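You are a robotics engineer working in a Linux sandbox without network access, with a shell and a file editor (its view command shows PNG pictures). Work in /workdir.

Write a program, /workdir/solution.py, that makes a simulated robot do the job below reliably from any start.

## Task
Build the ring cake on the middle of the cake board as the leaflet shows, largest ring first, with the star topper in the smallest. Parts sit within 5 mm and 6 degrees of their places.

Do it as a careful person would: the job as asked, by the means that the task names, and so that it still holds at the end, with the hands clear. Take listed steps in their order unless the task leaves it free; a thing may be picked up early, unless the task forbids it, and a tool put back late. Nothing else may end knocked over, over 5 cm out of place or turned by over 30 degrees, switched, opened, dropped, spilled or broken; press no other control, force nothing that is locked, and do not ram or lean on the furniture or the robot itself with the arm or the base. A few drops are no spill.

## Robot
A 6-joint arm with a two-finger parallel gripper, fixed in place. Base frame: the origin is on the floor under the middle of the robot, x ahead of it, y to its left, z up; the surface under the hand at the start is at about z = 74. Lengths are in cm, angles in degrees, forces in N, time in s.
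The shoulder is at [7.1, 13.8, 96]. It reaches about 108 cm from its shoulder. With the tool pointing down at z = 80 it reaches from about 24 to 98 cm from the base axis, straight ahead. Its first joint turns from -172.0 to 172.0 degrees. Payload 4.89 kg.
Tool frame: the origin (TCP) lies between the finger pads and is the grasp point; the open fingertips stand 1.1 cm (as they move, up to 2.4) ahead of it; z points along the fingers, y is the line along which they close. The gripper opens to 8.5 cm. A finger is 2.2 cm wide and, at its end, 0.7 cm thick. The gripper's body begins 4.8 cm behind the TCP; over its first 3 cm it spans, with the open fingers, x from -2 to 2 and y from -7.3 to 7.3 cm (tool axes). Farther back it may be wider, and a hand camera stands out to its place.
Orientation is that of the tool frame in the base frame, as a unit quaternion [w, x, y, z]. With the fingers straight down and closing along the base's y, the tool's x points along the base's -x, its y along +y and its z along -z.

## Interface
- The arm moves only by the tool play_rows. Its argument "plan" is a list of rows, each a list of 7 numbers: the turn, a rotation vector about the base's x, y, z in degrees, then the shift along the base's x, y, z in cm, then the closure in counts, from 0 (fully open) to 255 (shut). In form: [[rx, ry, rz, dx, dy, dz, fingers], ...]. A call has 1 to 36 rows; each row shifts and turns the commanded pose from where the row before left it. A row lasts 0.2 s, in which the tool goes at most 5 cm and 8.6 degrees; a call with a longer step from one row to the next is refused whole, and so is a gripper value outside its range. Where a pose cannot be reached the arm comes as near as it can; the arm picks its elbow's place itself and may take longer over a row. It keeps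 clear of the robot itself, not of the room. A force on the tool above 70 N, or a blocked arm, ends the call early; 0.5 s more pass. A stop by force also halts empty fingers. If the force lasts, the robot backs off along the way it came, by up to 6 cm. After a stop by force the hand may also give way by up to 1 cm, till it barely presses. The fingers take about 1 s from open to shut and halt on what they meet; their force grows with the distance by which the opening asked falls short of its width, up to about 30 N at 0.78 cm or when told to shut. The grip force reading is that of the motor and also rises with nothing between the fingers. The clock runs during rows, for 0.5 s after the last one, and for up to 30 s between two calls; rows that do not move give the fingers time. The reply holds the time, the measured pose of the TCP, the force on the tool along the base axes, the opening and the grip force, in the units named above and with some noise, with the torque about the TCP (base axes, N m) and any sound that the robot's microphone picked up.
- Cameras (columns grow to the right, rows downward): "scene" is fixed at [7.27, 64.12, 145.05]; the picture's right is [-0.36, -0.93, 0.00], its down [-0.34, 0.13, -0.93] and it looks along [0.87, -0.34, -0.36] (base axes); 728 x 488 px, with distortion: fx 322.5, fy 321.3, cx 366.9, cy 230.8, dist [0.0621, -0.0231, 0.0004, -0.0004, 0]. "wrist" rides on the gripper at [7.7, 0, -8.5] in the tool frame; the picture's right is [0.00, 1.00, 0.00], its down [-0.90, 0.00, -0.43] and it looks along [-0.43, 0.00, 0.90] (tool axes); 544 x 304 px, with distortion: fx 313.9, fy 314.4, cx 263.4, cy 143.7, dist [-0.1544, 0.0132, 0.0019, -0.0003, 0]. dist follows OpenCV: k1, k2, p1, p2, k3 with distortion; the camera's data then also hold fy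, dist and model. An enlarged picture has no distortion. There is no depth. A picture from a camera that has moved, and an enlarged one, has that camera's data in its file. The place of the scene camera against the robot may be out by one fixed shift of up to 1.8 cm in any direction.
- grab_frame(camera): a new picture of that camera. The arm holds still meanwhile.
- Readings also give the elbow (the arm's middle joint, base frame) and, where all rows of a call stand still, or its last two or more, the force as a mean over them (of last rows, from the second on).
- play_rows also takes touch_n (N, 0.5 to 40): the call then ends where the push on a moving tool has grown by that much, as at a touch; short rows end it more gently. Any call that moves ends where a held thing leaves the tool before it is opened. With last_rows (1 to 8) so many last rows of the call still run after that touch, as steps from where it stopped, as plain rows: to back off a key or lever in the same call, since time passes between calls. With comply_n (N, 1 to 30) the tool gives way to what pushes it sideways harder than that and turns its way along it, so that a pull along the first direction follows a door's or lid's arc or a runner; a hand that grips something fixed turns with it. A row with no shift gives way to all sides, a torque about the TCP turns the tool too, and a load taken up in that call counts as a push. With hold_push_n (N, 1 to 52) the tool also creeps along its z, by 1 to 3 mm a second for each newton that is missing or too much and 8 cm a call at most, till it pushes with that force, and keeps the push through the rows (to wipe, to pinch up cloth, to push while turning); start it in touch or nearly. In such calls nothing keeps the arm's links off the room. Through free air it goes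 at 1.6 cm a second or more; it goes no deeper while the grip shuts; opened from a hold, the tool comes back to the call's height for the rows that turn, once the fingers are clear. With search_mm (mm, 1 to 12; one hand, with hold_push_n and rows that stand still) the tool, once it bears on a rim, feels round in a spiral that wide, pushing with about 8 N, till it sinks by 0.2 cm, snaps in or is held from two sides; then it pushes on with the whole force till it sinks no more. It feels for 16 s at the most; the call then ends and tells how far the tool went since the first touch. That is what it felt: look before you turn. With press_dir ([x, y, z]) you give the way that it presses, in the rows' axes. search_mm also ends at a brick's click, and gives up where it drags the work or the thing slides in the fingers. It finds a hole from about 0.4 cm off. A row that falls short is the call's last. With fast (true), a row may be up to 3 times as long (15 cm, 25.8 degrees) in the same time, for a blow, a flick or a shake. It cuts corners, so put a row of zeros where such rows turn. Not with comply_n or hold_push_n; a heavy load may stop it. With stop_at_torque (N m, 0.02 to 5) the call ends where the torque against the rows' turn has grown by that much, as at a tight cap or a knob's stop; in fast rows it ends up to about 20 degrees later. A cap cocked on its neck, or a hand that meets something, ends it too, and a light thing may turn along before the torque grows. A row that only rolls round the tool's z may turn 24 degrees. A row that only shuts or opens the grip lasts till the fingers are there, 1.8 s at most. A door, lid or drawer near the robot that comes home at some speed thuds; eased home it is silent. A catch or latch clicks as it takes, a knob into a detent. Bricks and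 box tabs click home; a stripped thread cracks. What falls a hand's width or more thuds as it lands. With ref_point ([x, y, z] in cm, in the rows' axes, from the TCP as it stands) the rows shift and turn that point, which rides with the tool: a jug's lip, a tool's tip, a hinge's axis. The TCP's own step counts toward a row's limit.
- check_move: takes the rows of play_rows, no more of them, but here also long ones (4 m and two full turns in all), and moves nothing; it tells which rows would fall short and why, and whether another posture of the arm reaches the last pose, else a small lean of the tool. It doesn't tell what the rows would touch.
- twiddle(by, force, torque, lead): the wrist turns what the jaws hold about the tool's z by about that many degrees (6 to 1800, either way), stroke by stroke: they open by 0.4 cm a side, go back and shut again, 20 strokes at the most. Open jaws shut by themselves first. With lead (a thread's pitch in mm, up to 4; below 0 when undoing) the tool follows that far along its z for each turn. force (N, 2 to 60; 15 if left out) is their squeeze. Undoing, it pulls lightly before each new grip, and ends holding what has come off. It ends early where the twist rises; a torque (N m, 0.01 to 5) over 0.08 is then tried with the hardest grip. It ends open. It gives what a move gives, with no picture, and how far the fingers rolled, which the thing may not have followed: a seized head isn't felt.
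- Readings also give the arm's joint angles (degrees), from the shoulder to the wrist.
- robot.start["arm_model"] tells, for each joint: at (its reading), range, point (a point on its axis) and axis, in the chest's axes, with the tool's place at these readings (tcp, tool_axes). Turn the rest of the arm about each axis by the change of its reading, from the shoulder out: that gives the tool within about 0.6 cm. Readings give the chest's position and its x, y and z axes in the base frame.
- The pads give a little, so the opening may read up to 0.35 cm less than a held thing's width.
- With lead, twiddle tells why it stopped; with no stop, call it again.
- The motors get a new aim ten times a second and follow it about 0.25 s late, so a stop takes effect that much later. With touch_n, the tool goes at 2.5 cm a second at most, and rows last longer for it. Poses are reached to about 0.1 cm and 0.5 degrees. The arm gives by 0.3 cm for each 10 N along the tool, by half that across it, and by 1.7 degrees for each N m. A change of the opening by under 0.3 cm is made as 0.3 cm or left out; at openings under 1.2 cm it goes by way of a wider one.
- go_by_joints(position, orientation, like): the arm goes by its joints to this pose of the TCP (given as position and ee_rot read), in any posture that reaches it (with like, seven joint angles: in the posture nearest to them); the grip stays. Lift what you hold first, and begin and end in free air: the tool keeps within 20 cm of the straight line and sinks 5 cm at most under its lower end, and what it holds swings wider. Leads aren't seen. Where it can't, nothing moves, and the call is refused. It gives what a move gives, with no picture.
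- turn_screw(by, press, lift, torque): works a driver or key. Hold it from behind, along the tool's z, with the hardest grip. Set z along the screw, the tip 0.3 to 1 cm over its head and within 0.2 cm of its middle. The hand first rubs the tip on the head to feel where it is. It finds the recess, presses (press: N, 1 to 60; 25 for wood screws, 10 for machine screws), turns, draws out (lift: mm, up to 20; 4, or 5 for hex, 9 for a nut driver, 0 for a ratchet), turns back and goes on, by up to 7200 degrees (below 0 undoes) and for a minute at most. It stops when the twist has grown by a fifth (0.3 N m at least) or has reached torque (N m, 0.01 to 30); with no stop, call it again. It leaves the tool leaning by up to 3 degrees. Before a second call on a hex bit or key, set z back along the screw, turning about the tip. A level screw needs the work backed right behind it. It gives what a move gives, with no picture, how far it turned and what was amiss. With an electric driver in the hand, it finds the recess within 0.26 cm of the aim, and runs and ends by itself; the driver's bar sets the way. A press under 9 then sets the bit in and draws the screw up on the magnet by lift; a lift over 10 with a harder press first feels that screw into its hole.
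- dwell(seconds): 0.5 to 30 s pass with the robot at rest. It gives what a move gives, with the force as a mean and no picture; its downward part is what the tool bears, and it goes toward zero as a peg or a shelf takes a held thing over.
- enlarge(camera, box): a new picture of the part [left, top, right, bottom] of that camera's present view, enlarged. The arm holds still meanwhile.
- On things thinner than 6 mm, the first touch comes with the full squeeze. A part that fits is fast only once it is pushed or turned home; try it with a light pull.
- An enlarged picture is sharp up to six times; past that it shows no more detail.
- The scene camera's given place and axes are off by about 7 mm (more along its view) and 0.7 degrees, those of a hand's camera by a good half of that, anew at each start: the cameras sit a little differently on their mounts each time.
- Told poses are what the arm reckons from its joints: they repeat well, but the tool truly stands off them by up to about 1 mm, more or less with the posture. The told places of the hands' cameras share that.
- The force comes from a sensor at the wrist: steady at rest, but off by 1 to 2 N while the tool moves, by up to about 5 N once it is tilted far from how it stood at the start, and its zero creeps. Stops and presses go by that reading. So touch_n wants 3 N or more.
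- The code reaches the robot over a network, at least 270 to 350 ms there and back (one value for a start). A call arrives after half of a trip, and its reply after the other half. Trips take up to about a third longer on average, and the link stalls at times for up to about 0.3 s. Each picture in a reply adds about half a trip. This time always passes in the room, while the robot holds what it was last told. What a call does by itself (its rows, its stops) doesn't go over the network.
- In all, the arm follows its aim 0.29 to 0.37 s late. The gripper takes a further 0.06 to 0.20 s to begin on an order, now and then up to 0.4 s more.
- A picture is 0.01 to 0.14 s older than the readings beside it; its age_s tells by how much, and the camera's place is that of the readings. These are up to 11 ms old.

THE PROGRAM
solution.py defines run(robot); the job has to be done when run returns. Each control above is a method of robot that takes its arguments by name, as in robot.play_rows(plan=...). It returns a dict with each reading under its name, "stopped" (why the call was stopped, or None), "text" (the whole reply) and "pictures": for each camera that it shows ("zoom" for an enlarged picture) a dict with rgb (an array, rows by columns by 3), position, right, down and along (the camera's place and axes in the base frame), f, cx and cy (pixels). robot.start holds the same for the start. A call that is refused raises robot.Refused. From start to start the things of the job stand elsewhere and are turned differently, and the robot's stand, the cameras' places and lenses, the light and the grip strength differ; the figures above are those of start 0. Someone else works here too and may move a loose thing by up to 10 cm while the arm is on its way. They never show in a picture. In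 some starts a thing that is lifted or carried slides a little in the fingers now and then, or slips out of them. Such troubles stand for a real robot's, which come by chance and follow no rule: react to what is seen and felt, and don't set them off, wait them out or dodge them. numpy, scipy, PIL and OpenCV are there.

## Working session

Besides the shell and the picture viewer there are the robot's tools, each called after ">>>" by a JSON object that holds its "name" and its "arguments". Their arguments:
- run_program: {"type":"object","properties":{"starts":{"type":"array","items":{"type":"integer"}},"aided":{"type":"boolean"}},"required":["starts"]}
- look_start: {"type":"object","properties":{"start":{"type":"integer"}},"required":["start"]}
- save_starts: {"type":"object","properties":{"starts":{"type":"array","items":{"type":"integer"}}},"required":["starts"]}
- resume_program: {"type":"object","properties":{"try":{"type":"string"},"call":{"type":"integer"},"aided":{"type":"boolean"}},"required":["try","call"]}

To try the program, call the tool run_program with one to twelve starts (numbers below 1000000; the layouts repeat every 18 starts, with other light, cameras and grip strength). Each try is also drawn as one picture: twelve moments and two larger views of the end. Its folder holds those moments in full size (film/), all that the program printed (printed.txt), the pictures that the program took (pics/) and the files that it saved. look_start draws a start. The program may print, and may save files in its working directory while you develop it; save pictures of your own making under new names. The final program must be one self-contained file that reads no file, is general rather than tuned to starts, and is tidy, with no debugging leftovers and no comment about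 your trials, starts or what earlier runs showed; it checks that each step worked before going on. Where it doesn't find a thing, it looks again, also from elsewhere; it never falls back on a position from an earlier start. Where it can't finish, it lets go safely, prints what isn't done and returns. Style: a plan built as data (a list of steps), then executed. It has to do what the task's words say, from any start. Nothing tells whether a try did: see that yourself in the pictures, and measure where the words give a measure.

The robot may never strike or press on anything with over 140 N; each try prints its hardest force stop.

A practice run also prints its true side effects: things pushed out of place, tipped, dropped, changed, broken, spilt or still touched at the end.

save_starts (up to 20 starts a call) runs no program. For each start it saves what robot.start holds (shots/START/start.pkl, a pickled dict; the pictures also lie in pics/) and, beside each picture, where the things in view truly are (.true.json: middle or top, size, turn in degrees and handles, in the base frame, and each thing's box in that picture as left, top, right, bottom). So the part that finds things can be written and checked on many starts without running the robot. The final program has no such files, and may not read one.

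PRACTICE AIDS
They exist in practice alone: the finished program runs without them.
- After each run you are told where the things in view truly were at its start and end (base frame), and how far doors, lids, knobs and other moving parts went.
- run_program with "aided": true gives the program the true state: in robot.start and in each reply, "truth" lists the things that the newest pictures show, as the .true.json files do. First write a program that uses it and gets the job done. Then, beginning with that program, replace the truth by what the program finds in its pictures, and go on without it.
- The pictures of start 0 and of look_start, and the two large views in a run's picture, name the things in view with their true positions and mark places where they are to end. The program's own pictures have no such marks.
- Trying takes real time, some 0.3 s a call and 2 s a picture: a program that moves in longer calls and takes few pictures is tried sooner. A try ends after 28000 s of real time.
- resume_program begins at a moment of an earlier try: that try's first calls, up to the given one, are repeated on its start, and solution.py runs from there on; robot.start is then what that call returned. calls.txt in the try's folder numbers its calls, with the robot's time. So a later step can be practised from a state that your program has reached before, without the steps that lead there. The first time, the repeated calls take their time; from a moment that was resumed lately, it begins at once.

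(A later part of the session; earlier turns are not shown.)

>>> {"name": "run_program", "arguments": {"starts": [0,10,14,16,6,9], "aided": true}}

```text
start 0: the program ran to its end; ended at 313 s after 207 calls; force stops 0; side effects: none; picture: runs/006_start0/film.png
truly, at the start (base frame, cm): cake board middle [75.0, -18.0, 74.6], turned -90.0 degrees; almond ring middle [80.9, 4.3, 74.7], turned -9.0 degrees; almond ring middle [79.7, -38.6, 74.7], turned 17.0 degrees; almond ring middle [63.0, -35.5, 74.7], turned 62.0 degrees; almond ring middle [63.0, -1.5, 74.7], turned 93.0 degrees; almond ring middle [58.9, -20.9, 74.7], turned 109.0 degrees; almond ring middle [67.6, 12.0, 74.7], turned 166.0 degrees; almond ring middle [61.1, -10.7, 74.7], turned -176.0 degrees; star topper middle [73.1, -53.5, 78.0], turned 98.0 degrees; red tape gun middle [70.4, 25.0, 76.9], turned 0.0 degrees
truly, at the end (base frame, cm): cake board middle [75.0, -18.0, 74.6], turned -90.0 degrees; almond ring middle [75.0, -18.0, 75.9], turned -10.0 degrees; almond ring middle [75.0, -18.0, 77.4], turned 17.0 degrees; almond ring middle [75.0, -18.0, 78.9], turned 63.0 degrees; almond ring middle [75.0, -18.0, 80.4], turned 93.0 degrees; almond ring middle [75.0, -18.0, 81.9], turned 106.0 degrees; almond ring middle [74.9, -17.9, 83.4], turned 166.0 degrees; almond ring middle [75.0, -18.0, 84.9], turned -176.0 degrees; star topper middle [75.0, -17.9, 88.5], turned 90.0 degrees; topper rest middle [69.5, -45.2, 74.8], turned 0.0 degrees
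truly, parts that move: brown carton right bottom flap turns from 90 (shut) to 0 (open) degrees: -0 at the start, -0 to -0 on the way, -0 at the end; brown carton back wall turns from 90 (shut) to 0 (open) degrees: 178 at the start, 178 to 178 on the way, 178 at the end; brown carton back bottom flap turns from 90 (shut) to 0 (open) degrees: 0 at the start, 0 to 0 on the way, 0 at the end; brown carton back top flap turns from 90 (shut) to 0 (open) degrees: 0 at the start, 0 to 0 on the way, 0 at the end
01] op 3.01 0.2 None []
go [ 73.1 -53.5  81.5] | t 275.6 [73.09, -53.54, 81.47] [0.001, 0.657, 0.754, 0.0] F [-0.5, 0.2, 0.1] [-0.02, -0.06, 0.01] op 3.01 0.1 None []
grip 195.21101992966 | t 277.9 [73.09, -53.55, 81.49] [0.002, 0.657, 0.754, 0.0] F [-0.6, 0.2, 0.3] [-0.03, -0.08, 0.02] op 2.0 0.1 None ['mean force']
grip 219.12661195779603 | t 279.5 [73.1, -53.55, 81.49] [0.002, 0.657, 0.754, 0.0] F [-0.7, 0.0, 0.4] [0.01, -0.08, 0.03] op 1.2 0.0 None ['mean force']
grip 255.0 | t 281.2 [73.09, -53.55, 81.49] [0.002, 0.657, 0.754, 0.0] F [-0.7, -0.1, 0.3] [0.02, -0.08, 0.02] op 0.4 26.2 None ['mean force']
go [ 73.1 -53.5  86. ] | t 283.9 [73.02, -53.47, 85.98] [0.002, 0.657, 0.754, 0.0] F [0.2, 0.7, -0.4] [-0.1, 0.05, 0.0] op 0.4 25.8 None []
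REL tliftz 283.9 [0.07 0.08 3.48] [73.1, -53.4, 82.5] yaw 98.0 tilt 0 op 0.4 25.8
go [ 73.1 -53.5  99. ] | t 287.5 [73.1, -53.48, 98.95] [0.001, 0.657, 0.754, 0.0] F [0.0, 0.1, -0.2] [-0.01, 0.01, 0.02] op 0.4 26.1 None []
go [ 75. -18.  99.] | t 292.1 [75.1, -18.02, 99.03] [0.001, 0.705, 0.709, -0.001] F [-0.1, 0.0, -0.7] [0.0, -0.01, 0.01] op 0.4 26.3 None []
REL tover 292.1 [0.03 0.   4.23] [75.1, -18.0, 94.8] yaw 90.0 tilt 1 op 0.4 26.3
go [ 75.   -18.02  94.5 ] | t 294.7 [74.94, -17.99, 94.46] [0.001, 0.705, 0.709, -0.001] F [-0.2, 0.2, 0.3] [-0.03, -0.02, 0.02] op 0.4 26.1 None []
REL tlow 294.7 [0.1  0.06 4.16] [75.0, -17.9, 90.3] yaw 90.0 tilt 1 op 0.4 26.1
go [ 74.94 -17.99  91.5 ] | t 301.1 [75.04, -18.03, 92.65] [0.0, 0.705, 0.709, 0.0] F [-0.4, 0.1, 1.1] [-0.02, -0.04, 0.02] op 0.4 26.4 stopped in row 21: the force on the tool changed by as much as was asked; the commanded pose now lies on the row's line, as far along as the tool got ['stopped in row 21']
REL tin 301.1 [ 0.13 -0.04  4.15] [75.0, -17.9, 88.5] yaw 90.0 tilt 0 op 0.4 26.4
grip 165.31652989449003 | t 303.5 [75.04, -18.02, 92.66] [0.0, 0.705, 0.709, 0.0] F [-0.4, 0.4, 0.2] [-0.05, -0.05, 0.01] op 3.01 0.1 None ['mean force']
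go [ 75.04 -18.02 100.  ] | t 306.2 [75.01, -17.99, 99.98] [0.0, 0.705, 0.709, 0.0] F [-0.4, -0.4, -0.2] [0.06, -0.06, -0.01] op 3.01 0.0 None []
REL tdone 306.2 [ 9.000e-02 -1.000e-02  1.148e+01] [75.0, -17.9, 88.5] yaw 90.0 tilt 0 op 3.01 0.0
go [ 55. -18. 100.] | t 310.2 [54.99, -18.03, 99.95] [0.0, 0.002, 1.0, 0.004] F [-0.1, -0.4, -0.5] [0.06, 0.0, 0.0] op 3.01 0.0 None []
go [ 54.99 -18.03  92.  ] | t 311.6 [55.0, -18.05, 92.02] [-0.002, 0.003, 1.0, 0.003] F [-0.1, -0.5, 0.0] [0.07, -0.02, 0.01] op 3.01 0.0 None []

start 10: the program ran to its end; ended at 293 s after 207 calls; force stops 0; side effects: rc ring4 broken; picture: runs/006_start10/film.png
truly, at the start (base frame, cm): cake board middle [40.3, -65.7, 74.6], turned -135.0 degrees; almond ring middle [61.0, -53.4, 74.7], turned -39.0 degrees; almond ring middle [29.6, -81.5, 74.7], turned -21.0 degrees; almond ring middle [18.0, -67.1, 74.7], turned 29.0 degrees; almond ring middle [40.2, -42.5, 74.7], turned 50.0 degrees; almond ring middle [26.2, -55.9, 74.7], turned 79.0 degrees; almond ring middle [51.7, -36.0, 74.7], turned -76.0 degrees; almond ring middle [34.6, -50.8, 74.7], turned 133.0 degrees; star topper middle [15.4, -89.0, 78.0], turned 49.0 degrees; topper rest middle [17.2, -81.1, 74.8], turned -45.0 degrees
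truly, at the end (base frame, cm): cake board middle [40.3, -65.7, 74.6], turned -135.0 degrees; almond ring middle [40.3, -65.7, 75.9], turned -37.0 degrees; almond ring middle [40.3, -65.8, 77.4], turned -21.0 degrees; almond ring middle [40.3, -65.7, 78.9], turned 28.0 degrees; almond ring middle [40.3, -65.7, 80.4], turned 49.0 degrees; almond ring middle [40.3, -65.8, 81.9], turned 78.0 degrees; almond ring middle [40.3, -65.7, 83.4], turned -76.0 degrees; almond ring middle [40.3, -65.8, 84.9], turned 133.0 degrees; star topper middle [40.2, -65.7, 88.5], turned 45.0 degrees; topper rest middle [17.2, -81.1, 74.8], turned -45.0 degrees
truly, parts that move: brown carton right bottom flap turns from 90 (shut) to 0 (open) degrees: -0 at the start, -0 to -0 on the way, -0 at the end; brown carton right wall turns from 90 (shut) to 0 (open) degrees: 2 at the start, 2 to 2 on the way, 2 at the end; brown carton back bottom flap turns from 90 (shut) to 0 (open) degrees: 0 at the start, 0 to 0 on the way, 0 at the end; brown carton back wall turns from 90 (shut) to 0 (open) degrees: 178 at the start, 178 to 178 on the way, 178 at the end; brown carton back top flap turns from 90 (shut) to 0 (open) degrees: 0 at the start, 0 to 0 on the way, 0 at the end; brown carton right top flap turns from 90 (shut) to 0 (open) degrees: -0 at the start, -0 to -0 on the way, -0 at the end
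41, -88.88, 81.49] [0.0, 0.911, 0.412, -0.003] F [0.4, 0.2, 0.0] [-0.05, 0.03, 0.02] op 2.99 0.0 None []
grip 195.21101992966 | t 258.9 [15.41, -88.89, 81.51] [0.0, 0.911, 0.412, -0.003] F [0.4, 0.2, 0.1] [-0.05, 0.03, 0.02] op 2.0 0.1 None ['mean force']
grip 219.12661195779603 | t 260.4 [15.41, -88.89, 81.51] [0.0, 0.911, 0.412, -0.003] F [0.5, 0.1, 0.1] [-0.02, 0.04, 0.03] op 1.2 0.1 None ['mean force']
grip 255.0 | t 262.1 [15.41, -88.9, 81.5] [0.0, 0.911, 0.412, -0.003] F [0.4, 0.2, 0.1] [-0.02, 0.02, 0.02] op 0.39 36.2 None ['mean force']
go [ 15.4 -89.   86. ] | t 264.5 [15.46, -89.02, 86.0] [0.0, 0.911, 0.412, -0.003] F [0.5, 0.1, -0.5] [-0.02, 0.06, 0.01] op 0.39 37.1 None []
REL tliftz 264.5 [-0.08  0.02  3.5 ] [15.4, -89.1, 82.5] yaw 49.0 tilt 0 op 0.39 37.1
go [ 15.4 -89.   99. ] | t 267.6 [15.37, -88.88, 95.25] [0.001, 0.911, 0.412, -0.002] F [0.4, -0.1, -0.5] [0.0, 0.05, 0.02] op 0.39 36.8 None ['out of reach, approached as far as the arm can']
go [ 40.3 -65.7  99. ] | t 272.1 [40.23, -65.64, 99.04] [0.001, 0.924, 0.383, 0.0] F [0.3, -0.2, -0.4] [0.02, 0.02, 0.0] op 0.39 37.5 None []
REL tover 272.1 [-0.06  0.01  3.54] [40.2, -65.7, 95.5] yaw 45.0 tilt 0 op 0.39 37.5
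go [ 40.33 -65.64  94.5 ] | t 274.5 [40.31, -65.67, 94.48] [0.001, 0.924, 0.383, 0.0] F [0.4, 0.3, 0.1] [-0.05, 0.04, 0.03] op 0.39 37.1 None []
REL tlow 274.5 [-0.03  0.01  3.48] [40.3, -65.7, 91.0] yaw 45.0 tilt 0 op 0.39 37.1
go [ 40.31 -65.67  91.5 ] | t 282.2 [40.28, -65.7, 91.96] [0.001, 0.924, 0.383, 0.0] F [-0.2, 0.2, 1.6] [-0.1, 0.06, 0.01] op 0.39 36.7 stopped in row 30: the force on the tool changed by as much as was asked; the commanded pose now lies on the row's line, as far along as the tool got ['stopped in row 30']
REL tin 282.2 [-0.05 -0.06  3.46] [40.2, -65.7, 88.5] yaw 45.0 tilt 0 op 0.39 36.7
grip 165.31652989449003 | t 284.4 [40.29, -65.69, 91.84] [0.001, 0.924, 0.383, 0.0] F [0.0, 0.5, 0.3] [-0.08, -0.03, 0.0] op 2.99 0.0 None ['mean force']
go [ 40.29 -65.69 100.  ] | t 287.1 [40.29, -65.67, 100.09] [0.001, 0.924, 0.383, 0.0] F [0.3, 0.3, -0.7] [-0.06, 0.03, 0.01] op 2.99 0.0 None []
REL tdone 287.1 [-0.08 -0.06 11.59] [40.2, -65.7, 88.5] yaw 45.0 tilt 0 op 2.99 0.0
go [ 26.16 -51.56 100.  ] | t 290.9 [26.12, -51.49, 99.92] [0.002, 0.382, 0.924, -0.003] F [0.4, -0.5, -0.2] [0.06, 0.04, 0.02] op 2.99 0.1 None []
go [ 26.12 -51.49  92.  ] | t 292.2 [26.17, -51.48, 92.03] [0.001, 0.383, 0.924, -0.002] F [0.6, 0.0, 0.1] [-0.01, 0.07, -0.01] op 2.99 0.1 None []

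start 14: the program ran to its end; ended at 306 s after 207 calls; force stops 0; side effects: none; picture: runs/006_start14/film.png
truly, at the start (base frame, cm): cake board middle [71.1, -7.4, 74.6], turned -84.0 degrees; almond ring middle [75.3, 11.7, 74.7], turned 3.0 degrees; almond ring middle [73.5, -26.5, 74.7], turned 31.0 degrees; almond ring middle [58.0, -25.5, 74.7], turned 62.0 degrees; almond ring middle [58.0, 8.5, 74.7], turned 93.0 degrees; almond ring middle [54.4, -11.0, 74.7], turned 125.0 degrees; almond ring middle [52.6, 17.3, 74.7], turned 176.0 degrees; almond ring middle [53.0, -1.2, 74.7], turned -173.0 degrees; star topper middle [62.8, -43.9, 78.0], turned 120.0 degrees; topper rest middle [64.5, -35.2, 74.8], turned 0.0 degrees
truly, at the end (base frame, cm): cake board middle [71.2, -7.4, 74.6], turned -84.0 degrees; almond ring middle [71.1, -7.4, 75.9], turned 3.0 degrees; almond ring middle [71.1, -7.4, 77.4], turned 32.0 degrees; almond ring middle [71.1, -7.4, 78.9], turned 63.0 degrees; almond ring middle [71.1, -7.4, 80.4], turned 93.0 degrees; almond ring middle [71.1, -7.4, 81.9], turned 125.0 degrees; almond ring middle [71.3, -7.4, 83.4], turned 176.0 degrees; almond ring middle [71.3, -7.5, 84.9], turned -173.0 degrees; star topper middle [71.3, -7.4, 88.5], turned 96.0 degrees; topper rest middle [64.5, -35.2, 74.8], turned 0.0 degrees; leaflet middle [94.3, 0.3, 87.3], turned -90.0 degrees
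truly, parts that move: brown carton back bottom flap turns from 90 (shut) to 0 (open) degrees: 0 at the start, 0 to 0 on the way, 0 at the end; brown carton back wall turns from 90 (shut) to 0 (open) degrees: 178 at the start, 178 to 178 on the way, 178 at the end; brown carton back top flap turns from 90 (shut) to 0 (open) degrees: 0 at the start, 0 to 0 on the way, 0 at the end
0.08, -0.01] op 3.04 0.1 None []
go [ 62.8 -43.9  81.5] | t 267.0 [62.83, -43.9, 81.42] [0.001, 0.5, 0.866, -0.002] F [-0.3, 0.8, 0.3] [-0.12, -0.05, 0.02] op 3.04 0.0 None []
grip 195.21101992966 | t 269.3 [62.83, -43.9, 81.42] [0.001, 0.5, 0.866, -0.002] F [-0.4, 0.7, 0.3] [-0.1, -0.05, 0.02] op 1.95 0.0 None ['mean force']
grip 219.12661195779603 | t 271.1 [62.83, -43.9, 81.42] [0.001, 0.5, 0.866, -0.002] F [-0.6, 0.5, 0.1] [-0.07, -0.07, 0.02] op 1.25 0.1 None ['mean force']
grip 255.0 | t 272.9 [62.83, -43.9, 81.42] [0.001, 0.5, 0.866, -0.002] F [-0.4, 0.7, 0.3] [-0.11, -0.05, 0.02] op 0.4 17.9 None ['mean force']
go [ 62.8 -43.9  86. ] | t 275.4 [62.82, -43.87, 85.99] [0.001, 0.5, 0.866, -0.002] F [-0.1, 0.2, -0.2] [-0.02, -0.02, -0.02] op 0.4 18.3 None []
REL tliftz 275.4 [0.08 0.03 3.39] [62.8, -43.8, 82.6] yaw 120.0 tilt 0 op 0.4 18.3
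go [ 62.8 -43.9  99. ] | t 278.8 [62.78, -43.85, 99.07] [0.001, 0.5, 0.866, -0.002] F [-0.6, 0.1, -1.0] [-0.02, -0.08, -0.01] op 0.4 18.4 None []
go [71.2 -7.4 99. ] | t 283.6 [71.13, -7.37, 99.0] [-0.003, 0.668, 0.744, 0.0] F [-0.3, 0.7, -0.1] [-0.11, -0.05, -0.01] op 0.4 18.0 None []
REL tover 283.6 [ 0.06 -0.01  3.4 ] [71.1, -7.3, 95.6] yaw 96.0 tilt 0 op 0.4 18.0
go [71.33 -7.47 94.5 ] | t 286.1 [71.32, -7.51, 94.53] [-0.003, 0.668, 0.744, 0.0] F [-0.1, 0.4, -0.2] [-0.06, -0.01, 0.01] op 0.4 18.0 None []
REL tlow 286.1 [0.1  0.01 3.43] [71.3, -7.4, 91.1] yaw 96.0 tilt 0 op 0.4 18.0
go [71.32 -7.51 91.5 ] | t 294.2 [71.32, -7.51, 91.82] [-0.002, 0.668, 0.744, -0.001] F [0.0, 0.0, 1.5] [-0.02, -0.03, 0.02] op 0.4 18.5 stopped in row 31: the force on the tool changed by as much as was asked; the commanded pose now lies on the row's line, as far along as the tool got ['stopped in row 31']
REL tin 294.2 [0.11 0.01 3.32] [71.3, -7.4, 88.5] yaw 96.0 tilt 0 op 0.4 18.5
grip 165.31652989449003 | t 296.9 [71.32, -7.5, 91.83] [-0.003, 0.668, 0.744, 0.0] F [0.3, 0.1, 0.0] [-0.01, 0.04, 0.02] op 3.0 0.1 None ['mean force']
go [ 71.32  -7.5  100.  ] | t 299.8 [71.34, -7.5, 100.02] [-0.002, 0.668, 0.744, 0.0] F [0.0, 0.0, 0.2] [-0.01, 0.0, -0.01] op 3.0 0.1 None []
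REL tdone 299.8 [ 0.07  0.   11.52] [71.3, -7.4, 88.5] yaw 96.0 tilt 0 op 3.0 0.1
go [ 51.31  -9.49 100.  ] | t 303.7 [51.31, -9.55, 99.97] [0.002, -0.052, 0.999, 0.0] F [-0.2, 0.2, 0.0] [-0.03, -0.03, 0.01] op 3.0 0.0 None []
go [51.31 -9.55 92.  ] | t 305.1 [51.22, -9.53, 92.04] [0.001, -0.051, 0.999, 0.001] F [0.4, 0.5, 0.2] [-0.08, 0.04, 0.01] op 3.0 0.1 None []

start 16: the program ran to its end; ended at 297 s after 207 calls; force stops 0; side effects: none; picture: runs/006_start16/film.png
truly, at the start (base frame, cm): cake board middle [70.7, -12.3, 74.6], turned -90.0 degrees; almond ring middle [75.6, 7.8, 74.7], turned 6.0 degrees; almond ring middle [73.5, -31.4, 74.7], turned 24.0 degrees; almond ring middle [58.0, -30.5, 74.7], turned 62.0 degrees; almond ring middle [61.8, 2.9, 74.7], turned 86.0 degrees; almond ring middle [53.0, -16.0, 74.7], turned 124.0 degrees; almond ring middle [59.6, 17.3, 74.7], turned 147.0 degrees; almond ring middle [50.6, -1.4, 74.7], turned -153.0 degrees; star topper middle [68.5, -47.4, 78.0], turned -114.0 degrees; topper rest middle [64.5, -40.2, 74.8], turned 0.0 degrees
truly, at the end (base frame, cm): cake board middle [70.7, -12.3, 74.6], turned -90.0 degrees; almond ring middle [70.8, -12.2, 75.9], turned 7.0 degrees; almond ring middle [70.7, -12.2, 77.4], turned 24.0 degrees; almond ring middle [70.7, -12.3, 78.9], turned 61.0 degrees; almond ring middle [70.7, -12.3, 80.4], turned 86.0 degrees; almond ring middle [70.7, -12.3, 81.9], turned 124.0 degrees; almond ring middle [70.8, -12.3, 83.4], turned 147.0 degrees; almond ring middle [70.8, -12.3, 84.9], turned -153.0 degrees; star topper middle [70.8, -12.4, 88.5], turned -90.0 degrees; topper rest middle [64.5, -40.2, 74.8], turned 0.0 degrees
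truly, parts that move: brown carton back wall turns from 90 (shut) to 0 (open) degrees: 178 at the start, 178 to 178 on the way, 178 at the end; brown carton back bottom flap turns from 90 (shut) to 0 (open) degrees: 0 at the start, 0 to 0 on the way, 0 at the end; brown carton back top flap turns from 90 (shut) to 0 (open) degrees: 0 at the start, 0 to 0 on the way, 0 at the end
4  81.5] | t 259.5 [68.45, -47.45, 81.46] [0.001, 0.839, 0.544, -0.002] F [-0.4, -0.3, 0.7] [0.05, -0.06, 0.01] op 3.04 0.0 None []
grip 195.21101992966 | t 261.7 [68.46, -47.43, 81.47] [0.001, 0.839, 0.544, -0.002] F [-0.2, -0.3, 0.6] [0.04, -0.04, 0.01] op 2.04 0.0 None ['mean force']
grip 219.12661195779603 | t 263.4 [68.46, -47.43, 81.47] [0.001, 0.839, 0.544, -0.002] F [-0.3, -0.5, 0.6] [0.07, -0.05, 0.01] op 1.24 0.0 None ['mean force']
grip 255.0 | t 265.2 [68.46, -47.43, 81.46] [0.001, 0.839, 0.544, -0.002] F [0.0, -0.4, 0.7] [0.07, -0.01, 0.01] op 0.41 26.0 None ['mean force']
go [ 68.5 -47.4  86. ] | t 267.6 [68.55, -47.36, 85.98] [0.001, 0.839, 0.544, -0.002] F [0.0, -0.4, -0.4] [0.06, 0.0, -0.02] op 0.41 25.6 None []
REL tliftz 267.6 [0.09 0.02 3.48] [68.6, -47.3, 82.5] yaw -114.0 tilt 0 op 0.41 25.6
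go [ 68.5 -47.4  99. ] | t 271.0 [68.47, -47.43, 99.01] [0.001, 0.839, 0.544, -0.002] F [0.1, -0.3, 0.0] [0.04, 0.02, -0.02] op 0.41 25.9 None []
go [ 70.7 -12.3  99. ] | t 275.6 [70.59, -12.3, 99.01] [-0.002, 0.706, 0.708, 0.001] F [-0.1, -0.9, 0.2] [0.14, -0.03, -0.01] op 0.41 26.2 None []
REL tover 275.6 [0.09 0.02 3.41] [70.6, -12.2, 95.6] yaw -90.0 tilt 0 op 0.41 26.2
go [ 70.79 -12.4   94.5 ] | t 278.0 [70.79, -12.46, 94.49] [-0.002, 0.706, 0.708, 0.001] F [0.2, -0.1, 0.5] [0.0, 0.01, -0.01] op 0.41 25.8 None []
REL tlow 278.0 [0.05 0.01 3.39] [70.8, -12.4, 91.1] yaw -90.0 tilt 0 op 0.41 25.8
go [ 70.79 -12.46  91.5 ] | t 285.7 [70.83, -12.49, 91.92] [-0.001, 0.706, 0.708, 0.001] F [0.1, -0.6, 2.0] [0.05, 0.05, -0.01] op 0.41 26.1 stopped in row 30: the force on the tool changed by as much as was asked; the commanded pose now lies on the row's line, as far along as the tool got ['stopped in row 30']
REL tin 285.7 [ 0.08 -0.03  3.42] [70.8, -12.4, 88.5] yaw -90.0 tilt 0 op 0.41 26.1
grip 165.31652989449003 | t 288.0 [70.83, -12.49, 91.92] [-0.001, 0.706, 0.708, 0.001] F [0.1, -0.5, 0.7] [0.05, 0.01, -0.01] op 2.99 0.1 None ['mean force']
go [ 70.83 -12.49 100.  ] | t 290.8 [70.82, -12.45, 99.97] [-0.001, 0.706, 0.708, 0.001] F [-0.3, -0.4, 0.3] [0.06, -0.06, 0.0] op 2.99 0.0 None []
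REL tdone 290.8 [ 0.02 -0.02 11.47] [70.8, -12.4, 88.5] yaw -90.0 tilt 0 op 2.99 0.0
go [ 50.7 -12.3 100. ] | t 294.6 [50.63, -12.32, 99.96] [0.002, 0.0, 1.0, -0.001] F [0.2, -0.6, 0.2] [0.08, 0.02, 0.01] op 2.99 0.0 None []
go [ 50.63 -12.32  92.  ] | t 295.9 [50.66, -12.28, 92.03] [0.002, 0.001, 1.0, 0.0] F [0.0, -0.4, 0.6] [0.05, -0.01, 0.0] op 2.99 0.0 None []

start 6: the program ran to its end; ended at 305 s after 207 calls; force stops 0; side effects: none; picture: runs/006_start6/film.png
truly, at the start (base frame, cm): cake board middle [79.1, -11.9, 74.6], turned -88.0 degrees; almond ring middle [83.8, 10.6, 74.7], turned 1.0 degrees; almond ring middle [83.5, -31.5, 74.7], turned 31.0 degrees; almond ring middle [68.0, -30.5, 74.7], turned 62.0 degrees; almond ring middle [65.4, 4.9, 74.7], turned 89.0 degrees; almond ring middle [63.0, -16.0, 74.7], turned 124.0 degrees; almond ring middle [65.0, 16.0, 74.7], turned 88.0 degrees; almond ring middle [65.5, -5.4, 74.7], turned -161.0 degrees; star topper middle [66.2, -45.6, 78.0], turned -71.0 degrees
truly, at the end (base frame, cm): cake board middle [79.2, -11.8, 74.6], turned -89.0 degrees; almond ring middle [79.1, -11.8, 75.9], turned 0.0 degrees; almond ring middle [79.2, -11.8, 77.4], turned 31.0 degrees; almond ring middle [79.2, -12.0, 78.9], turned 61.0 degrees; almond ring middle [78.9, -11.9, 80.4], turned 91.0 degrees; almond ring middle [79.2, -11.8, 81.9], turned 123.0 degrees; almond ring middle [79.1, -11.8, 83.4], turned 88.0 degrees; almond ring middle [79.3, -11.9, 84.9], turned -162.0 degrees; star topper middle [79.3, -11.9, 88.5], turned -88.0 degrees; topper rest middle [74.5, -40.2, 74.8], turned 0.0 degrees
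truly, parts that move: brown carton right bottom flap turns from 90 (shut) to 0 (open) degrees: -0 at the start, -0 to -0 on the way, -0 at the end; brown carton back bottom flap turns from 90 (shut) to 0 (open) degrees: 0 at the start, 0 to 0 on the way, 0 at the end; brown carton back wall turns from 90 (shut) to 0 (open) degrees: 178 at the start, 178 to 178 on the way, 178 at the end; brown carton back top flap turns from 90 (shut) to 0 (open) degrees: 0 at the start, 0 to 0 on the way, 0 at the end; brown carton right wall turns from 90 (shut) to 0 (open) degrees: 2 at the start, 2 to 2 on the way, 2 at the end; brown carton right top flap turns from 90 (shut) to 0 (open) degrees: -0 at the start, -0 to -0 on the way, -0 at the end
 | t 266.5 [66.16, -45.61, 81.54] [0.001, 0.578, 0.816, -0.001] F [-0.1, 0.8, 0.0] [-0.13, -0.02, 0.01] op 2.96 0.1 None []
grip 195.21101992966 | t 268.6 [66.16, -45.62, 81.56] [0.001, 0.578, 0.816, -0.001] F [-0.2, 0.9, -0.2] [-0.15, -0.04, 0.01] op 1.98 0.0 None ['mean force']
grip 219.12661195779603 | t 270.2 [66.16, -45.62, 81.56] [0.001, 0.578, 0.816, -0.001] F [-0.3, 0.8, -0.3] [-0.13, -0.06, 0.01] op 1.18 0.1 None ['mean force']
grip 255.0 | t 271.9 [66.16, -45.62, 81.55] [0.001, 0.578, 0.816, -0.001] F [-0.4, 1.0, 0.0] [-0.16, -0.07, 0.0] op 0.42 17.7 None ['mean force']
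go [ 66.2 -45.6  86. ] | t 274.5 [66.2, -45.57, 85.94] [0.001, 0.578, 0.816, -0.001] F [-0.1, 1.1, -0.2] [-0.16, -0.02, -0.01] op 0.42 16.6 None []
REL tliftz 274.5 [-0.02 -0.01  3.54] [66.2, -45.6, 82.4] yaw -71.0 tilt 0 op 0.42 16.6
go [ 66.2 -45.6  99. ] | t 277.8 [66.2, -45.58, 99.01] [0.001, 0.578, 0.816, -0.001] F [-0.3, 1.0, -1.3] [-0.14, -0.02, -0.01] op 0.42 17.0 None []
go [ 79.2 -11.8  99. ] | t 282.8 [79.14, -11.76, 99.02] [-0.001, 0.695, 0.719, 0.002] F [-0.9, 0.8, 0.0] [-0.13, -0.13, 0.0] op 0.42 17.6 None []
REL tover 282.8 [0.04 0.06 3.52] [79.2, -11.7, 95.5] yaw -88.0 tilt 0 op 0.42 17.6
go [ 79.24 -11.96  94.5 ] | t 285.2 [79.25, -11.96, 94.53] [-0.001, 0.695, 0.719, 0.002] F [0.0, 0.5, -0.1] [-0.06, 0.01, 0.01] op 0.42 17.0 None []
REL tlow 285.2 [0.04 0.05 3.53] [79.3, -11.9, 91.0] yaw -88.0 tilt 0 op 0.42 17.0
go [ 79.25 -11.96  91.5 ] | t 293.1 [79.27, -11.93, 92.0] [0.0, 0.695, 0.719, 0.001] F [-0.3, 1.1, 1.1] [-0.23, -0.05, 0.0] op 0.42 16.7 stopped in row 30: the force on the tool changed by as much as was asked; the commanded pose now lies on the row's line, as far along as the tool got ['stopped in row 30']
REL tin 293.1 [0.02 0.03 3.5 ] [79.3, -11.9, 88.5] yaw -88.0 tilt 0 op 0.42 16.7
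grip 165.31652989449003 | t 295.6 [79.26, -11.92, 92.01] [0.0, 0.695, 0.719, 0.001] F [-0.7, 1.4, -0.8] [-0.21, -0.1, 0.0] op 3.0 0.0 None ['mean force']
go [ 79.26 -11.92 100.  ] | t 298.2 [79.26, -11.98, 100.0] [0.0, 0.695, 0.719, 0.001] F [-0.4, 0.2, -0.2] [-0.03, -0.05, -0.01] op 3.0 0.1 None []
REL tdone 298.2 [ 0.06  0.03 11.5 ] [79.3, -11.9, 88.5] yaw -88.0 tilt 0 op 3.0 0.1
go [ 59.21 -12.5  100.  ] | t 302.2 [59.2, -12.45, 99.96] [0.002, -0.017, 1.0, -0.003] F [0.0, 1.2, -0.2] [-0.15, -0.01, -0.01] op 3.0 0.1 None []
go [ 59.2  -12.45  92.  ] | t 303.6 [59.22, -12.48, 92.01] [-0.001, -0.017, 1.0, -0.002] F [-0.1, 0.5, -0.1] [-0.06, -0.01, 0.0] op 3.0 0.0 None []

start 9: the program ran to its end; ended at 297 s after 207 calls; force stops 0; side effects: rc ring1 broken; picture: runs/006_start9/film.png
truly, at the start (base frame, cm): cake board middle [80.4, -12.5, 74.6], turned -91.0 degrees; almond ring middle [87.8, 6.1, 74.7], turned -18.0 degrees; almond ring middle [83.6, -32.0, 74.7], turned 30.0 degrees; almond ring middle [66.2, -30.8, 74.7], turned 86.0 degrees; almond ring middle [68.0, 3.5, 74.7], turned 93.0 degrees; almond ring middle [64.4, -16.7, 74.7], turned 122.0 degrees; almond ring middle [63.7, 14.6, 74.7], turned 137.0 degrees; almond ring middle [66.5, -6.2, 74.7], turned -166.0 degrees; star topper middle [77.4, -48.9, 78.0], turned 59.0 degrees
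truly, at the end (base frame, cm): cake board middle [80.4, -12.5, 74.6], turned -91.0 degrees; almond ring middle [80.4, -12.5, 75.9], turned -16.0 degrees; almond ring middle [80.4, -12.5, 77.4], turned 30.0 degrees; almond ring middle [80.5, -12.5, 78.9], turned 86.0 degrees; almond ring middle [80.4, -12.5, 80.4], turned 93.0 degrees; almond ring middle [80.4, -12.5, 81.9], turned 121.0 degrees; almond ring middle [80.4, -12.6, 83.4], turned 137.0 degrees; almond ring middle [80.5, -12.4, 84.9], turned -166.0 degrees; star topper middle [80.5, -12.4, 88.5], turned 89.0 degrees; topper rest middle [74.5, -40.2, 74.8], turned 0.0 degrees
truly, parts that move: brown carton right bottom flap turns from 90 (shut) to 0 (open) degrees: -0 at the start, -0 to -0 on the way, -0 at the end; brown carton back bottom flap turns from 90 (shut) to 0 (open) degrees: 0 at the start, 0 to 0 on the way, 0 at the end; brown carton back wall turns from 90 (shut) to 0 (open) degrees: 178 at the start, 178 to 178 on the way, 178 at the end; brown carton back top flap turns from 90 (shut) to 0 (open) degrees: 0 at the start, 0 to 0 on the way, 0 at the end; brown carton right top flap turns from 90 (shut) to 0 (open) degrees: -0 at the start, -0 to -0 on the way, -0 at the end
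 []
go [ 77.4 -48.9  81.5] | t 259.1 [77.45, -48.85, 81.47] [0.0, 0.87, 0.493, -0.001] F [-0.3, -0.1, 0.3] [0.0, -0.05, 0.03] op 3.08 0.0 None []
grip 195.21101992966 | t 261.3 [77.45, -48.85, 81.5] [0.0, 0.87, 0.493, -0.001] F [-0.2, -0.3, 0.5] [0.03, -0.03, 0.04] op 1.98 0.1 None ['mean force']
grip 219.12661195779603 | t 262.9 [77.45, -48.85, 81.5] [0.0, 0.87, 0.493, -0.001] F [-0.2, -0.3, 0.6] [0.04, -0.03, 0.03] op 1.18 0.0 None ['mean force']
grip 255.0 | t 264.6 [77.45, -48.85, 81.49] [0.0, 0.87, 0.493, -0.001] F [-0.6, -0.6, 0.4] [0.08, -0.08, 0.02] op 0.42 32.9 None ['mean force']
go [ 77.4 -48.9  86. ] | t 267.0 [77.43, -48.91, 85.95] [0.0, 0.87, 0.493, -0.001] F [-0.3, 0.1, -0.6] [-0.03, -0.05, 0.02] op 0.42 32.9 None []
REL tliftz 267.0 [-0.   -0.03  3.55] [77.4, -48.9, 82.4] yaw 59.0 tilt 0 op 0.42 32.9
go [ 77.4 -48.9  99. ] | t 270.3 [77.41, -48.87, 99.0] [-0.001, 0.87, 0.493, -0.003] F [-0.2, 0.5, -0.3] [-0.09, -0.03, 0.01] op 0.42 32.0 None []
go [ 80.4 -12.5  99. ] | t 275.1 [80.47, -12.57, 98.96] [0.0, 0.714, 0.7, 0.001] F [-0.2, 0.1, -0.2] [-0.03, -0.02, 0.01] op 0.42 32.9 None []
REL tover 275.1 [-0.03  0.03  3.46] [80.5, -12.6, 95.5] yaw 89.0 tilt 0 op 0.42 32.9
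go [ 80.47 -12.37  94.5 ] | t 277.5 [80.53, -12.41, 94.58] [0.0, 0.714, 0.7, 0.001] F [-0.4, 0.1, 0.2] [-0.02, -0.04, 0.01] op 0.42 32.7 None []
REL tlow 277.5 [0.01 0.06 3.48] [80.6, -12.4, 91.1] yaw 89.0 tilt 0 op 0.42 32.7
go [ 80.53 -12.41  91.5 ] | t 285.4 [80.53, -12.42, 91.96] [0.0, 0.714, 0.7, 0.001] F [-0.3, 0.3, 1.5] [-0.05, -0.07, 0.03] op 0.42 33.2 stopped in row 30: the force on the tool changed by as much as was asked; the commanded pose now lies on the row's line, as far along as the tool got ['stopped in row 30']
REL tin 285.4 [ 0.01 -0.04  3.46] [80.5, -12.4, 88.5] yaw 89.0 tilt 0 op 0.42 33.2
grip 165.31652989449003 | t 287.6 [80.52, -12.42, 91.96] [0.0, 0.714, 0.7, 0.001] F [-0.3, 0.1, 0.1] [-0.01, -0.05, 0.03] op 3.0 0.0 None ['mean force']
go [ 80.52 -12.42 100.  ] | t 290.3 [80.47, -12.37, 99.97] [0.0, 0.714, 0.7, 0.001] F [0.1, 0.4, 0.1] [-0.07, 0.03, 0.01] op 3.0 0.0 None []
REL tdone 290.3 [-5.000e-02  1.000e-02  1.147e+01] [80.5, -12.4, 88.5] yaw 89.0 tilt 0 op 3.0 0.0
go [ 60.4  -12.15 100.  ] | t 294.2 [60.42, -12.2, 99.92] [-0.002, 0.008, 1.0, 0.0] F [-0.1, -0.1, 0.3] [-0.01, -0.02, 0.01] op 3.0 0.1 None []
go [ 60.42 -12.2   92.  ] | t 295.5 [60.4, -12.14, 91.96] [-0.001, 0.009, 1.0, 0.0] F [-0.3, 0.0, 0.3] [-0.02, -0.06, 0.03] op 3.0 0.1 None []
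```

```bash
cd /workdir; for s in 0 10 14 16 6 9; do echo == $s; grep -E "^SF|MOVED|left the" runs/006_start$s/printed.txt | cut -c1-150; grep -E "^REL (lift|low)" runs/006_start$s/printed.txt | awk '{printf "%s ", $0; if (NR%2==0) print ""}' | sed -E 's/REL //g; s/ [0-9.]+ \[ */ [/g; s/\[[0-9.-]+, [0-9.-]+, [0-9.]+\] yaw [0-9.-]+//g; s/ +/ /g'; done
```

```text
== 0
SF 0.75
lift0 [-0.17 5.58 2.01] tilt 0 op 1.63 15.7 low0 [-0.12 5.56 2. ] tilt 0 op 1.63 15.6 
lift1 [0.01 -4.96 2.06] tilt 0 op 1.57 12.9 low1 [-0.01 -4.94 2.05] tilt 0 op 1.57 12.9 
lift2 [-0.03 4.29 2.06] tilt 0 op 1.76 17.2 low2 [0.01 4.31 2.06] tilt 0 op 1.76 16.9 
lift3 [-0.01 -3.63 2.08] tilt 0 op 1.79 17.5 low3 [0.07 -3.66 2.08] tilt 0 op 1.79 17.9 
lift4 [-0.04 2.95 2.06] tilt 0 op 1.84 18.0 low4 [-0.01 2.84 2.25] tilt 0 op 1.79 16.9 
lift5 [0.02 -0.01 1.47] tilt 0 op 6.21 6.6 low5 [0.08 -0.03 1.44] tilt 0 op 6.21 6.1 
lift6 [0.02 -0.08 1.68] tilt 0 op 5.04 10.2 low6 [-0. 0.02 1.67] tilt 0 op 5.04 10.3 
== 10
SF 0.75
lift0 [0.12 5.69 2.12] tilt 0 op 1.69 22.5 low0 [0.16 5.72 2.08] tilt 0 op 1.69 22.5 
lift1 [0.04 -4.98 2.07] tilt 0 op 1.69 22.9 low1 [0.09 -4.91 2.13] tilt 0 op 1.69 22.8 
lift2 [-0.01 4.4 2.09] tilt 0 op 1.61 21.9 low2 [0.02 4.3 2.1 ] tilt 0 op 1.61 22.1 
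lift3 [0.12 -3.69 2.13] tilt 0 op 1.72 25.0 low3 [0.08 -3.63 2.12] tilt 0 op 1.72 24.4 
lift4 [-0.02 3.08 2.09] tilt 0 op 1.72 23.1 low4 [0.01 3.05 2.06] tilt 0 op 1.72 24.0 
lift5 [-0.1 -0.02 1.51] tilt 0 op 6.29 14.8 low5 [-0.09 0.05 1.57] tilt 0 op 6.29 15.2 
lift6 [0.02 0.02 1.65] tilt 0 op 5.07 14.6 low6 [-0.04 0.05 1.64] tilt 0 op 5.07 14.8 
== 14
SF 0.75
lift0 [-0.07 5.61 2.02] tilt 0 op 1.75 13.0 low0 [-0.09 5.63 2.1 ] tilt 0 op 1.75 12.6 
lift1 [0.04 -4.97 2.07] tilt 0 op 1.75 12.8 low1 [-0.04 -4.95 1.98] tilt 0 op 1.75 13.1 
lift2 [0.04 4.35 2.14] tilt 0 op 1.82 13.1 low2 [-0. 4.32 2.16] tilt 0 op 1.82 13.1 
lift3 [-0.07 -3.63 2.01] tilt 0 op 1.82 15.6 low3 [-0.07 -3.69 2.02] tilt 0 op 1.82 15.9 
lift4 [0.02 3.02 2.03] tilt 0 op 1.85 14.3 low4 [-0.06 2.99 2.09] tilt 0 op 1.85 14.0 
lift5 [-0.02 0.02 1.38] tilt 0 op 6.27 7.4 low5 [0.02 -0.02 1.4 ] tilt 0 op 6.27 7.4 
lift6 [-0.02 0.05 1.77] tilt 0 op 5.08 9.4 low6 [-0.03 0.04 1.73] tilt 0 op 5.08 9.4 
== 16
SF 0.6
lift0 [0.09 5.58 2.05] tilt 0 op 1.72 12.3 low0 [0.14 5.57 2.03] tilt 0 op 1.68 12.2 
lift1 [-0. -4.99 2.18] tilt 0 op 1.72 15.0 low1 [-0.02 -5.01 2.11] tilt 0 op 1.72 15.4 
lift2 [0.03 4.32 2.15] tilt 0 op 1.8 16.3 low2 [0.01 4.31 2.05] tilt 0 op 1.8 15.5 
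lift3 [-0.08 -3.69 2.1 ] tilt 0 op 1.8 16.3 low3 [-0.05 -3.69 2.09] tilt 0 op 1.8 15.6 
lift4 [0.03 2.98 2.05] tilt 0 op 1.89 17.8 low4 [-0.02 2.96 2.07] tilt 0 op 1.89 17.3 
lift5 [-0.02 -0.08 1.54] tilt 0 op 6.32 10.1 low5 [-0.04 0.02 1.44] tilt 0 op 6.32 9.5 
lift6 [-0.04 -0.05 1.69] tilt 0 op 5.08 10.3 low6 [-0.1 -0.03 1.61] tilt 0 op 5.08 10.7 
== 6
SF 0.6
lift0 [-0.04 5.67 2.03] tilt 0 op 1.79 11.3 low0 [0.04 5.65 1.97] tilt 0 op 1.79 11.2 
lift1 [0.01 -4.99 2.05] tilt 0 op 1.79 11.0 low1 [0.03 -5.01 2. ] tilt 0 op 1.79 11.3 
lift2 [-0. 4.36 2.08] tilt 0 op 1.82 11.3 low2 [-0.01 4.31 2.09] tilt 0 op 1.82 10.7 
lift3 [-0.04 -3.62 2.12] tilt 0 op 1.82 11.3 low3 [-0.04 -3.7 2.01] tilt 0 op 1.82 11.3 
lift4 [-0.06 2.94 2.08] tilt 0 op 1.86 11.1 low4 [-0.01 2.96 2.12] tilt 0 op 1.86 11.0 
lift5 [0.08 -0.03 1.45] tilt 0 op 6.38 7.4 low5 [0.12 -0.03 1.43] tilt 1 op 6.38 8.0 
lift6 [0.01 -0.01 1.66] tilt 0 op 5.05 6.7 low6 [0.02 0.01 1.72] tilt 0 op 5.05 6.9 
== 9
SF 0.75
lift0 [0.17 5.59 2.06] tilt 0 op 1.44 12.1 low0 [0.24 5.66 2.25] tilt 0 op 1.44 12.0 
lift1 [-0.04 -4.96 2.11] tilt 0 op 1.67 19.4 low1 [-0.01 -4.87 2.05] tilt 0 op 1.63 18.7 
lift2 [0.01 4.36 2.07] tilt 0 op 1.71 20.9 low2 [0.06 4.35 2. ] tilt 0 op 1.71 20.7 
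lift3 [0.08 -3.63 2.11] tilt 0 op 1.75 21.0 low3 [0.04 -3.6 2.12] tilt 0 op 1.75 20.5 
lift4 [-0.09 2.96 2.11] tilt 0 op 1.75 20.5 low4 [-0.03 3.02 2.14] tilt 0 op 1.71 20.9 
lift5 [-0.04 0.08 1.44] tilt 0 op 6.19 8.3 low5 [-0.02 0.07 1.5 ] tilt 0 op 6.19 7.8 
lift6 [-0.02 0. 1.73] tilt 0 op 4.9 8.7 low6 [-0.06 0.04 1.74] tilt 0 op 4.9 8.5 
```

```bash
cd /workdir; cat > dev/col.py <<'E'
import pickle,json,numpy as np,cv2
def proj(p,P):
    d=np.asarray(P,float)-p['position']; z=d@p['along']; x=d@p['right']/z; y=d@p['down']/z
    if 'dist' in p:
        k1,k2,p1,p2,k3=p['dist']; r=x*x+y*y; g=1+k1*r+k2*r*r+k3*r**3
        x,y=x*g+2*p1*x*y+p2*(r+2*x*x),y*g+p1*(r+2*y*y)+2*p2*x*y
    return np.stack([p['cx']+p['f']*x,p['cy']+p.get('fy',p['f'])*y],-1)
if __name__=='__main__':
  for i in range(18):
    s=pickle.load(open(f'shots/{i}/start.pkl','rb')); out=f'{i:2d}'
    for cam in('scene','wrist'):
        p=s['pictures'][cam]; im=p['rgb'].astype(float)+1
        hsv=np.stack([np.log(im[...,0]/im[...,1]),np.log(im[...,1]/im[...,2]),im.max(2)],-1)
        T=json.load(open(f'shots/{i}/pics/000_{cam}.true.json'))['things']
        R=[];G=[];W=[]
        for t in T:
            if 'box' not in t: continue
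            l,tp,r,b=[max(0,v) for v in t['box']]; px=hsv[tp:b,l:r].reshape(-1,3); px=px[px[:,2]>50]
            if len(px)<50: continue
            if t['name']=='almond ring':
                R.append(px[px[:,0]>np.percentile(px[:,0],70)]); G.append(px[px[:,0]<np.percentile(px[:,0],25)])
            if t['name']=='cake board': W.append(px[px[:,2]>np.percentile(px[:,2],60)])
        for n,x in(('ring',R),('tab',G),('brd',W)):
            out+=' %s %5.2f %5.2f %3d'%(n,*np.median(np.vstack(x),0)) if x else ' '*(len(n)+17)
        out+=' |'
    print(out)
E
python3 dev/col.py; python3 - <<'E'
import pickle,cv2,numpy as np,json
ims=[]
for s in (0,10,14,16,6,9):
    L=pickle.load(open(f'/workdir/runs/006_start{s}/log.pkl','rb'))
    for tag in ('survey','topz6','topperz'):
        t,r,l=[x for x in L if x[0]==tag][0]
        ims.append(cv2.resize(list(r['pictures'].values())[0]['rgb'][...,::-1],(435,243)))
cv2.imwrite('/workdir/pics/m.png',np.vstack([np.hstack(ims[i:i+3]) for i in range(0,18,3)]))
E
```

```text
 0 ring  0.32  0.68 132 tab -0.19  0.21  85 brd  0.02  0.11 186 | ring  0.30  0.68 138 tab -0.24  0.17  86 brd -0.02  0.08 174 |
 1 ring  0.28  0.66 167 tab -0.22  0.20 117 brd -0.01  0.09 249 | ring  0.36  0.78 180 tab -0.17  0.24 115 brd  0.03  0.11 233 |
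 2 ring  0.30  0.62 176 tab -0.21  0.15 121 brd  0.00  0.05 233 | ring  0.32  0.66 190 tab -0.19  0.16 138 brd  0.00  0.02 256 |
 3 ring  0.44  0.72 172 tab -0.08  0.22  98 brd  0.12  0.12 241 | ring  0.29  0.65 129 tab -0.26  0.13  84 brd -0.03  0.05 177 |
 4 ring  0.31  0.63 153 tab -0.19  0.17  98 brd  0.02  0.07 215 | ring  0.37  0.69 155 tab -0.16  0.18  92 brd  0.04  0.08 218 |
 5 ring  0.35  0.73 155 tab -0.18  0.21  96 brd  0.02  0.12 205 | ring  0.38  0.79 147 tab -0.15  0.25  86 brd  0.05  0.15 187 |
 6 ring  0.34  0.75 152 tab -0.16  0.26 108 brd  0.04  0.15 235 | ring  0.30  0.71 193 tab -0.20  0.22 145 brd  0.00  0.03 256 |
 7 ring  0.31  0.75 175 tab -0.20  0.25 123 brd  0.01  0.12 230 | ring  0.35  0.74 206 tab -0.13  0.27 144 brd  0.00  0.11 251 |
 8 ring  0.25  0.64 160 tab -0.27  0.14 113 brd -0.06  0.05 230 | ring  0.27  0.66 169 tab -0.25  0.16 120 brd -0.03  0.06 230 |
 9 ring  0.32  0.61 146 tab -0.15  0.18  98 brd  0.02  0.07 228 | ring  0.35  0.70 163 tab -0.19  0.18 100 brd  0.02  0.08 228 |
10 ring  0.30  0.65 123 tab -0.22  0.18  79 brd  0.00  0.08 174 | ring  0.36  0.69 182 tab -0.13  0.21 115 brd  0.02  0.10 256 |
11 ring  0.33  0.60 173 tab -0.16  0.19 115 brd  0.06  0.08 241 | ring  0.29  0.68 167 tab -0.24  0.17 116                     |
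12 ring  0.29  0.64 138 tab -0.24  0.14  96 brd -0.02  0.05 212 | ring  0.30  0.65 134 tab -0.25  0.12  86 brd -0.02  0.03 181 |
13 ring  0.33  0.64 174 tab -0.19  0.15 113 brd  0.01  0.05 252 | ring  0.33  0.68 145 tab -0.22  0.14  93 brd  0.00  0.05 189 |
14 ring  0.32  0.64 128 tab -0.20  0.17  82 brd  0.01  0.07 181 | ring  0.31  0.63 132 tab -0.19  0.16  96 brd  0.02  0.07 216 |
15 ring  0.31  0.64 155 tab -0.15  0.23 103 brd  0.03  0.11 240 | ring  0.32  0.71 147 tab -0.22  0.18  91 brd  0.00  0.08 206 |
16 ring  0.34  0.71 153 tab -0.16  0.25  97 brd  0.04  0.15 214 | ring  0.34  0.79 182 tab -0.17  0.27 125 brd  0.03  0.16 252 |
17 ring  0.33  0.70 150 tab -0.20  0.19  98 brd  0.01  0.09 225 | ring  0.35  0.73 159 tab -0.19  0.20 100 brd  0.02  0.10 214 |
```

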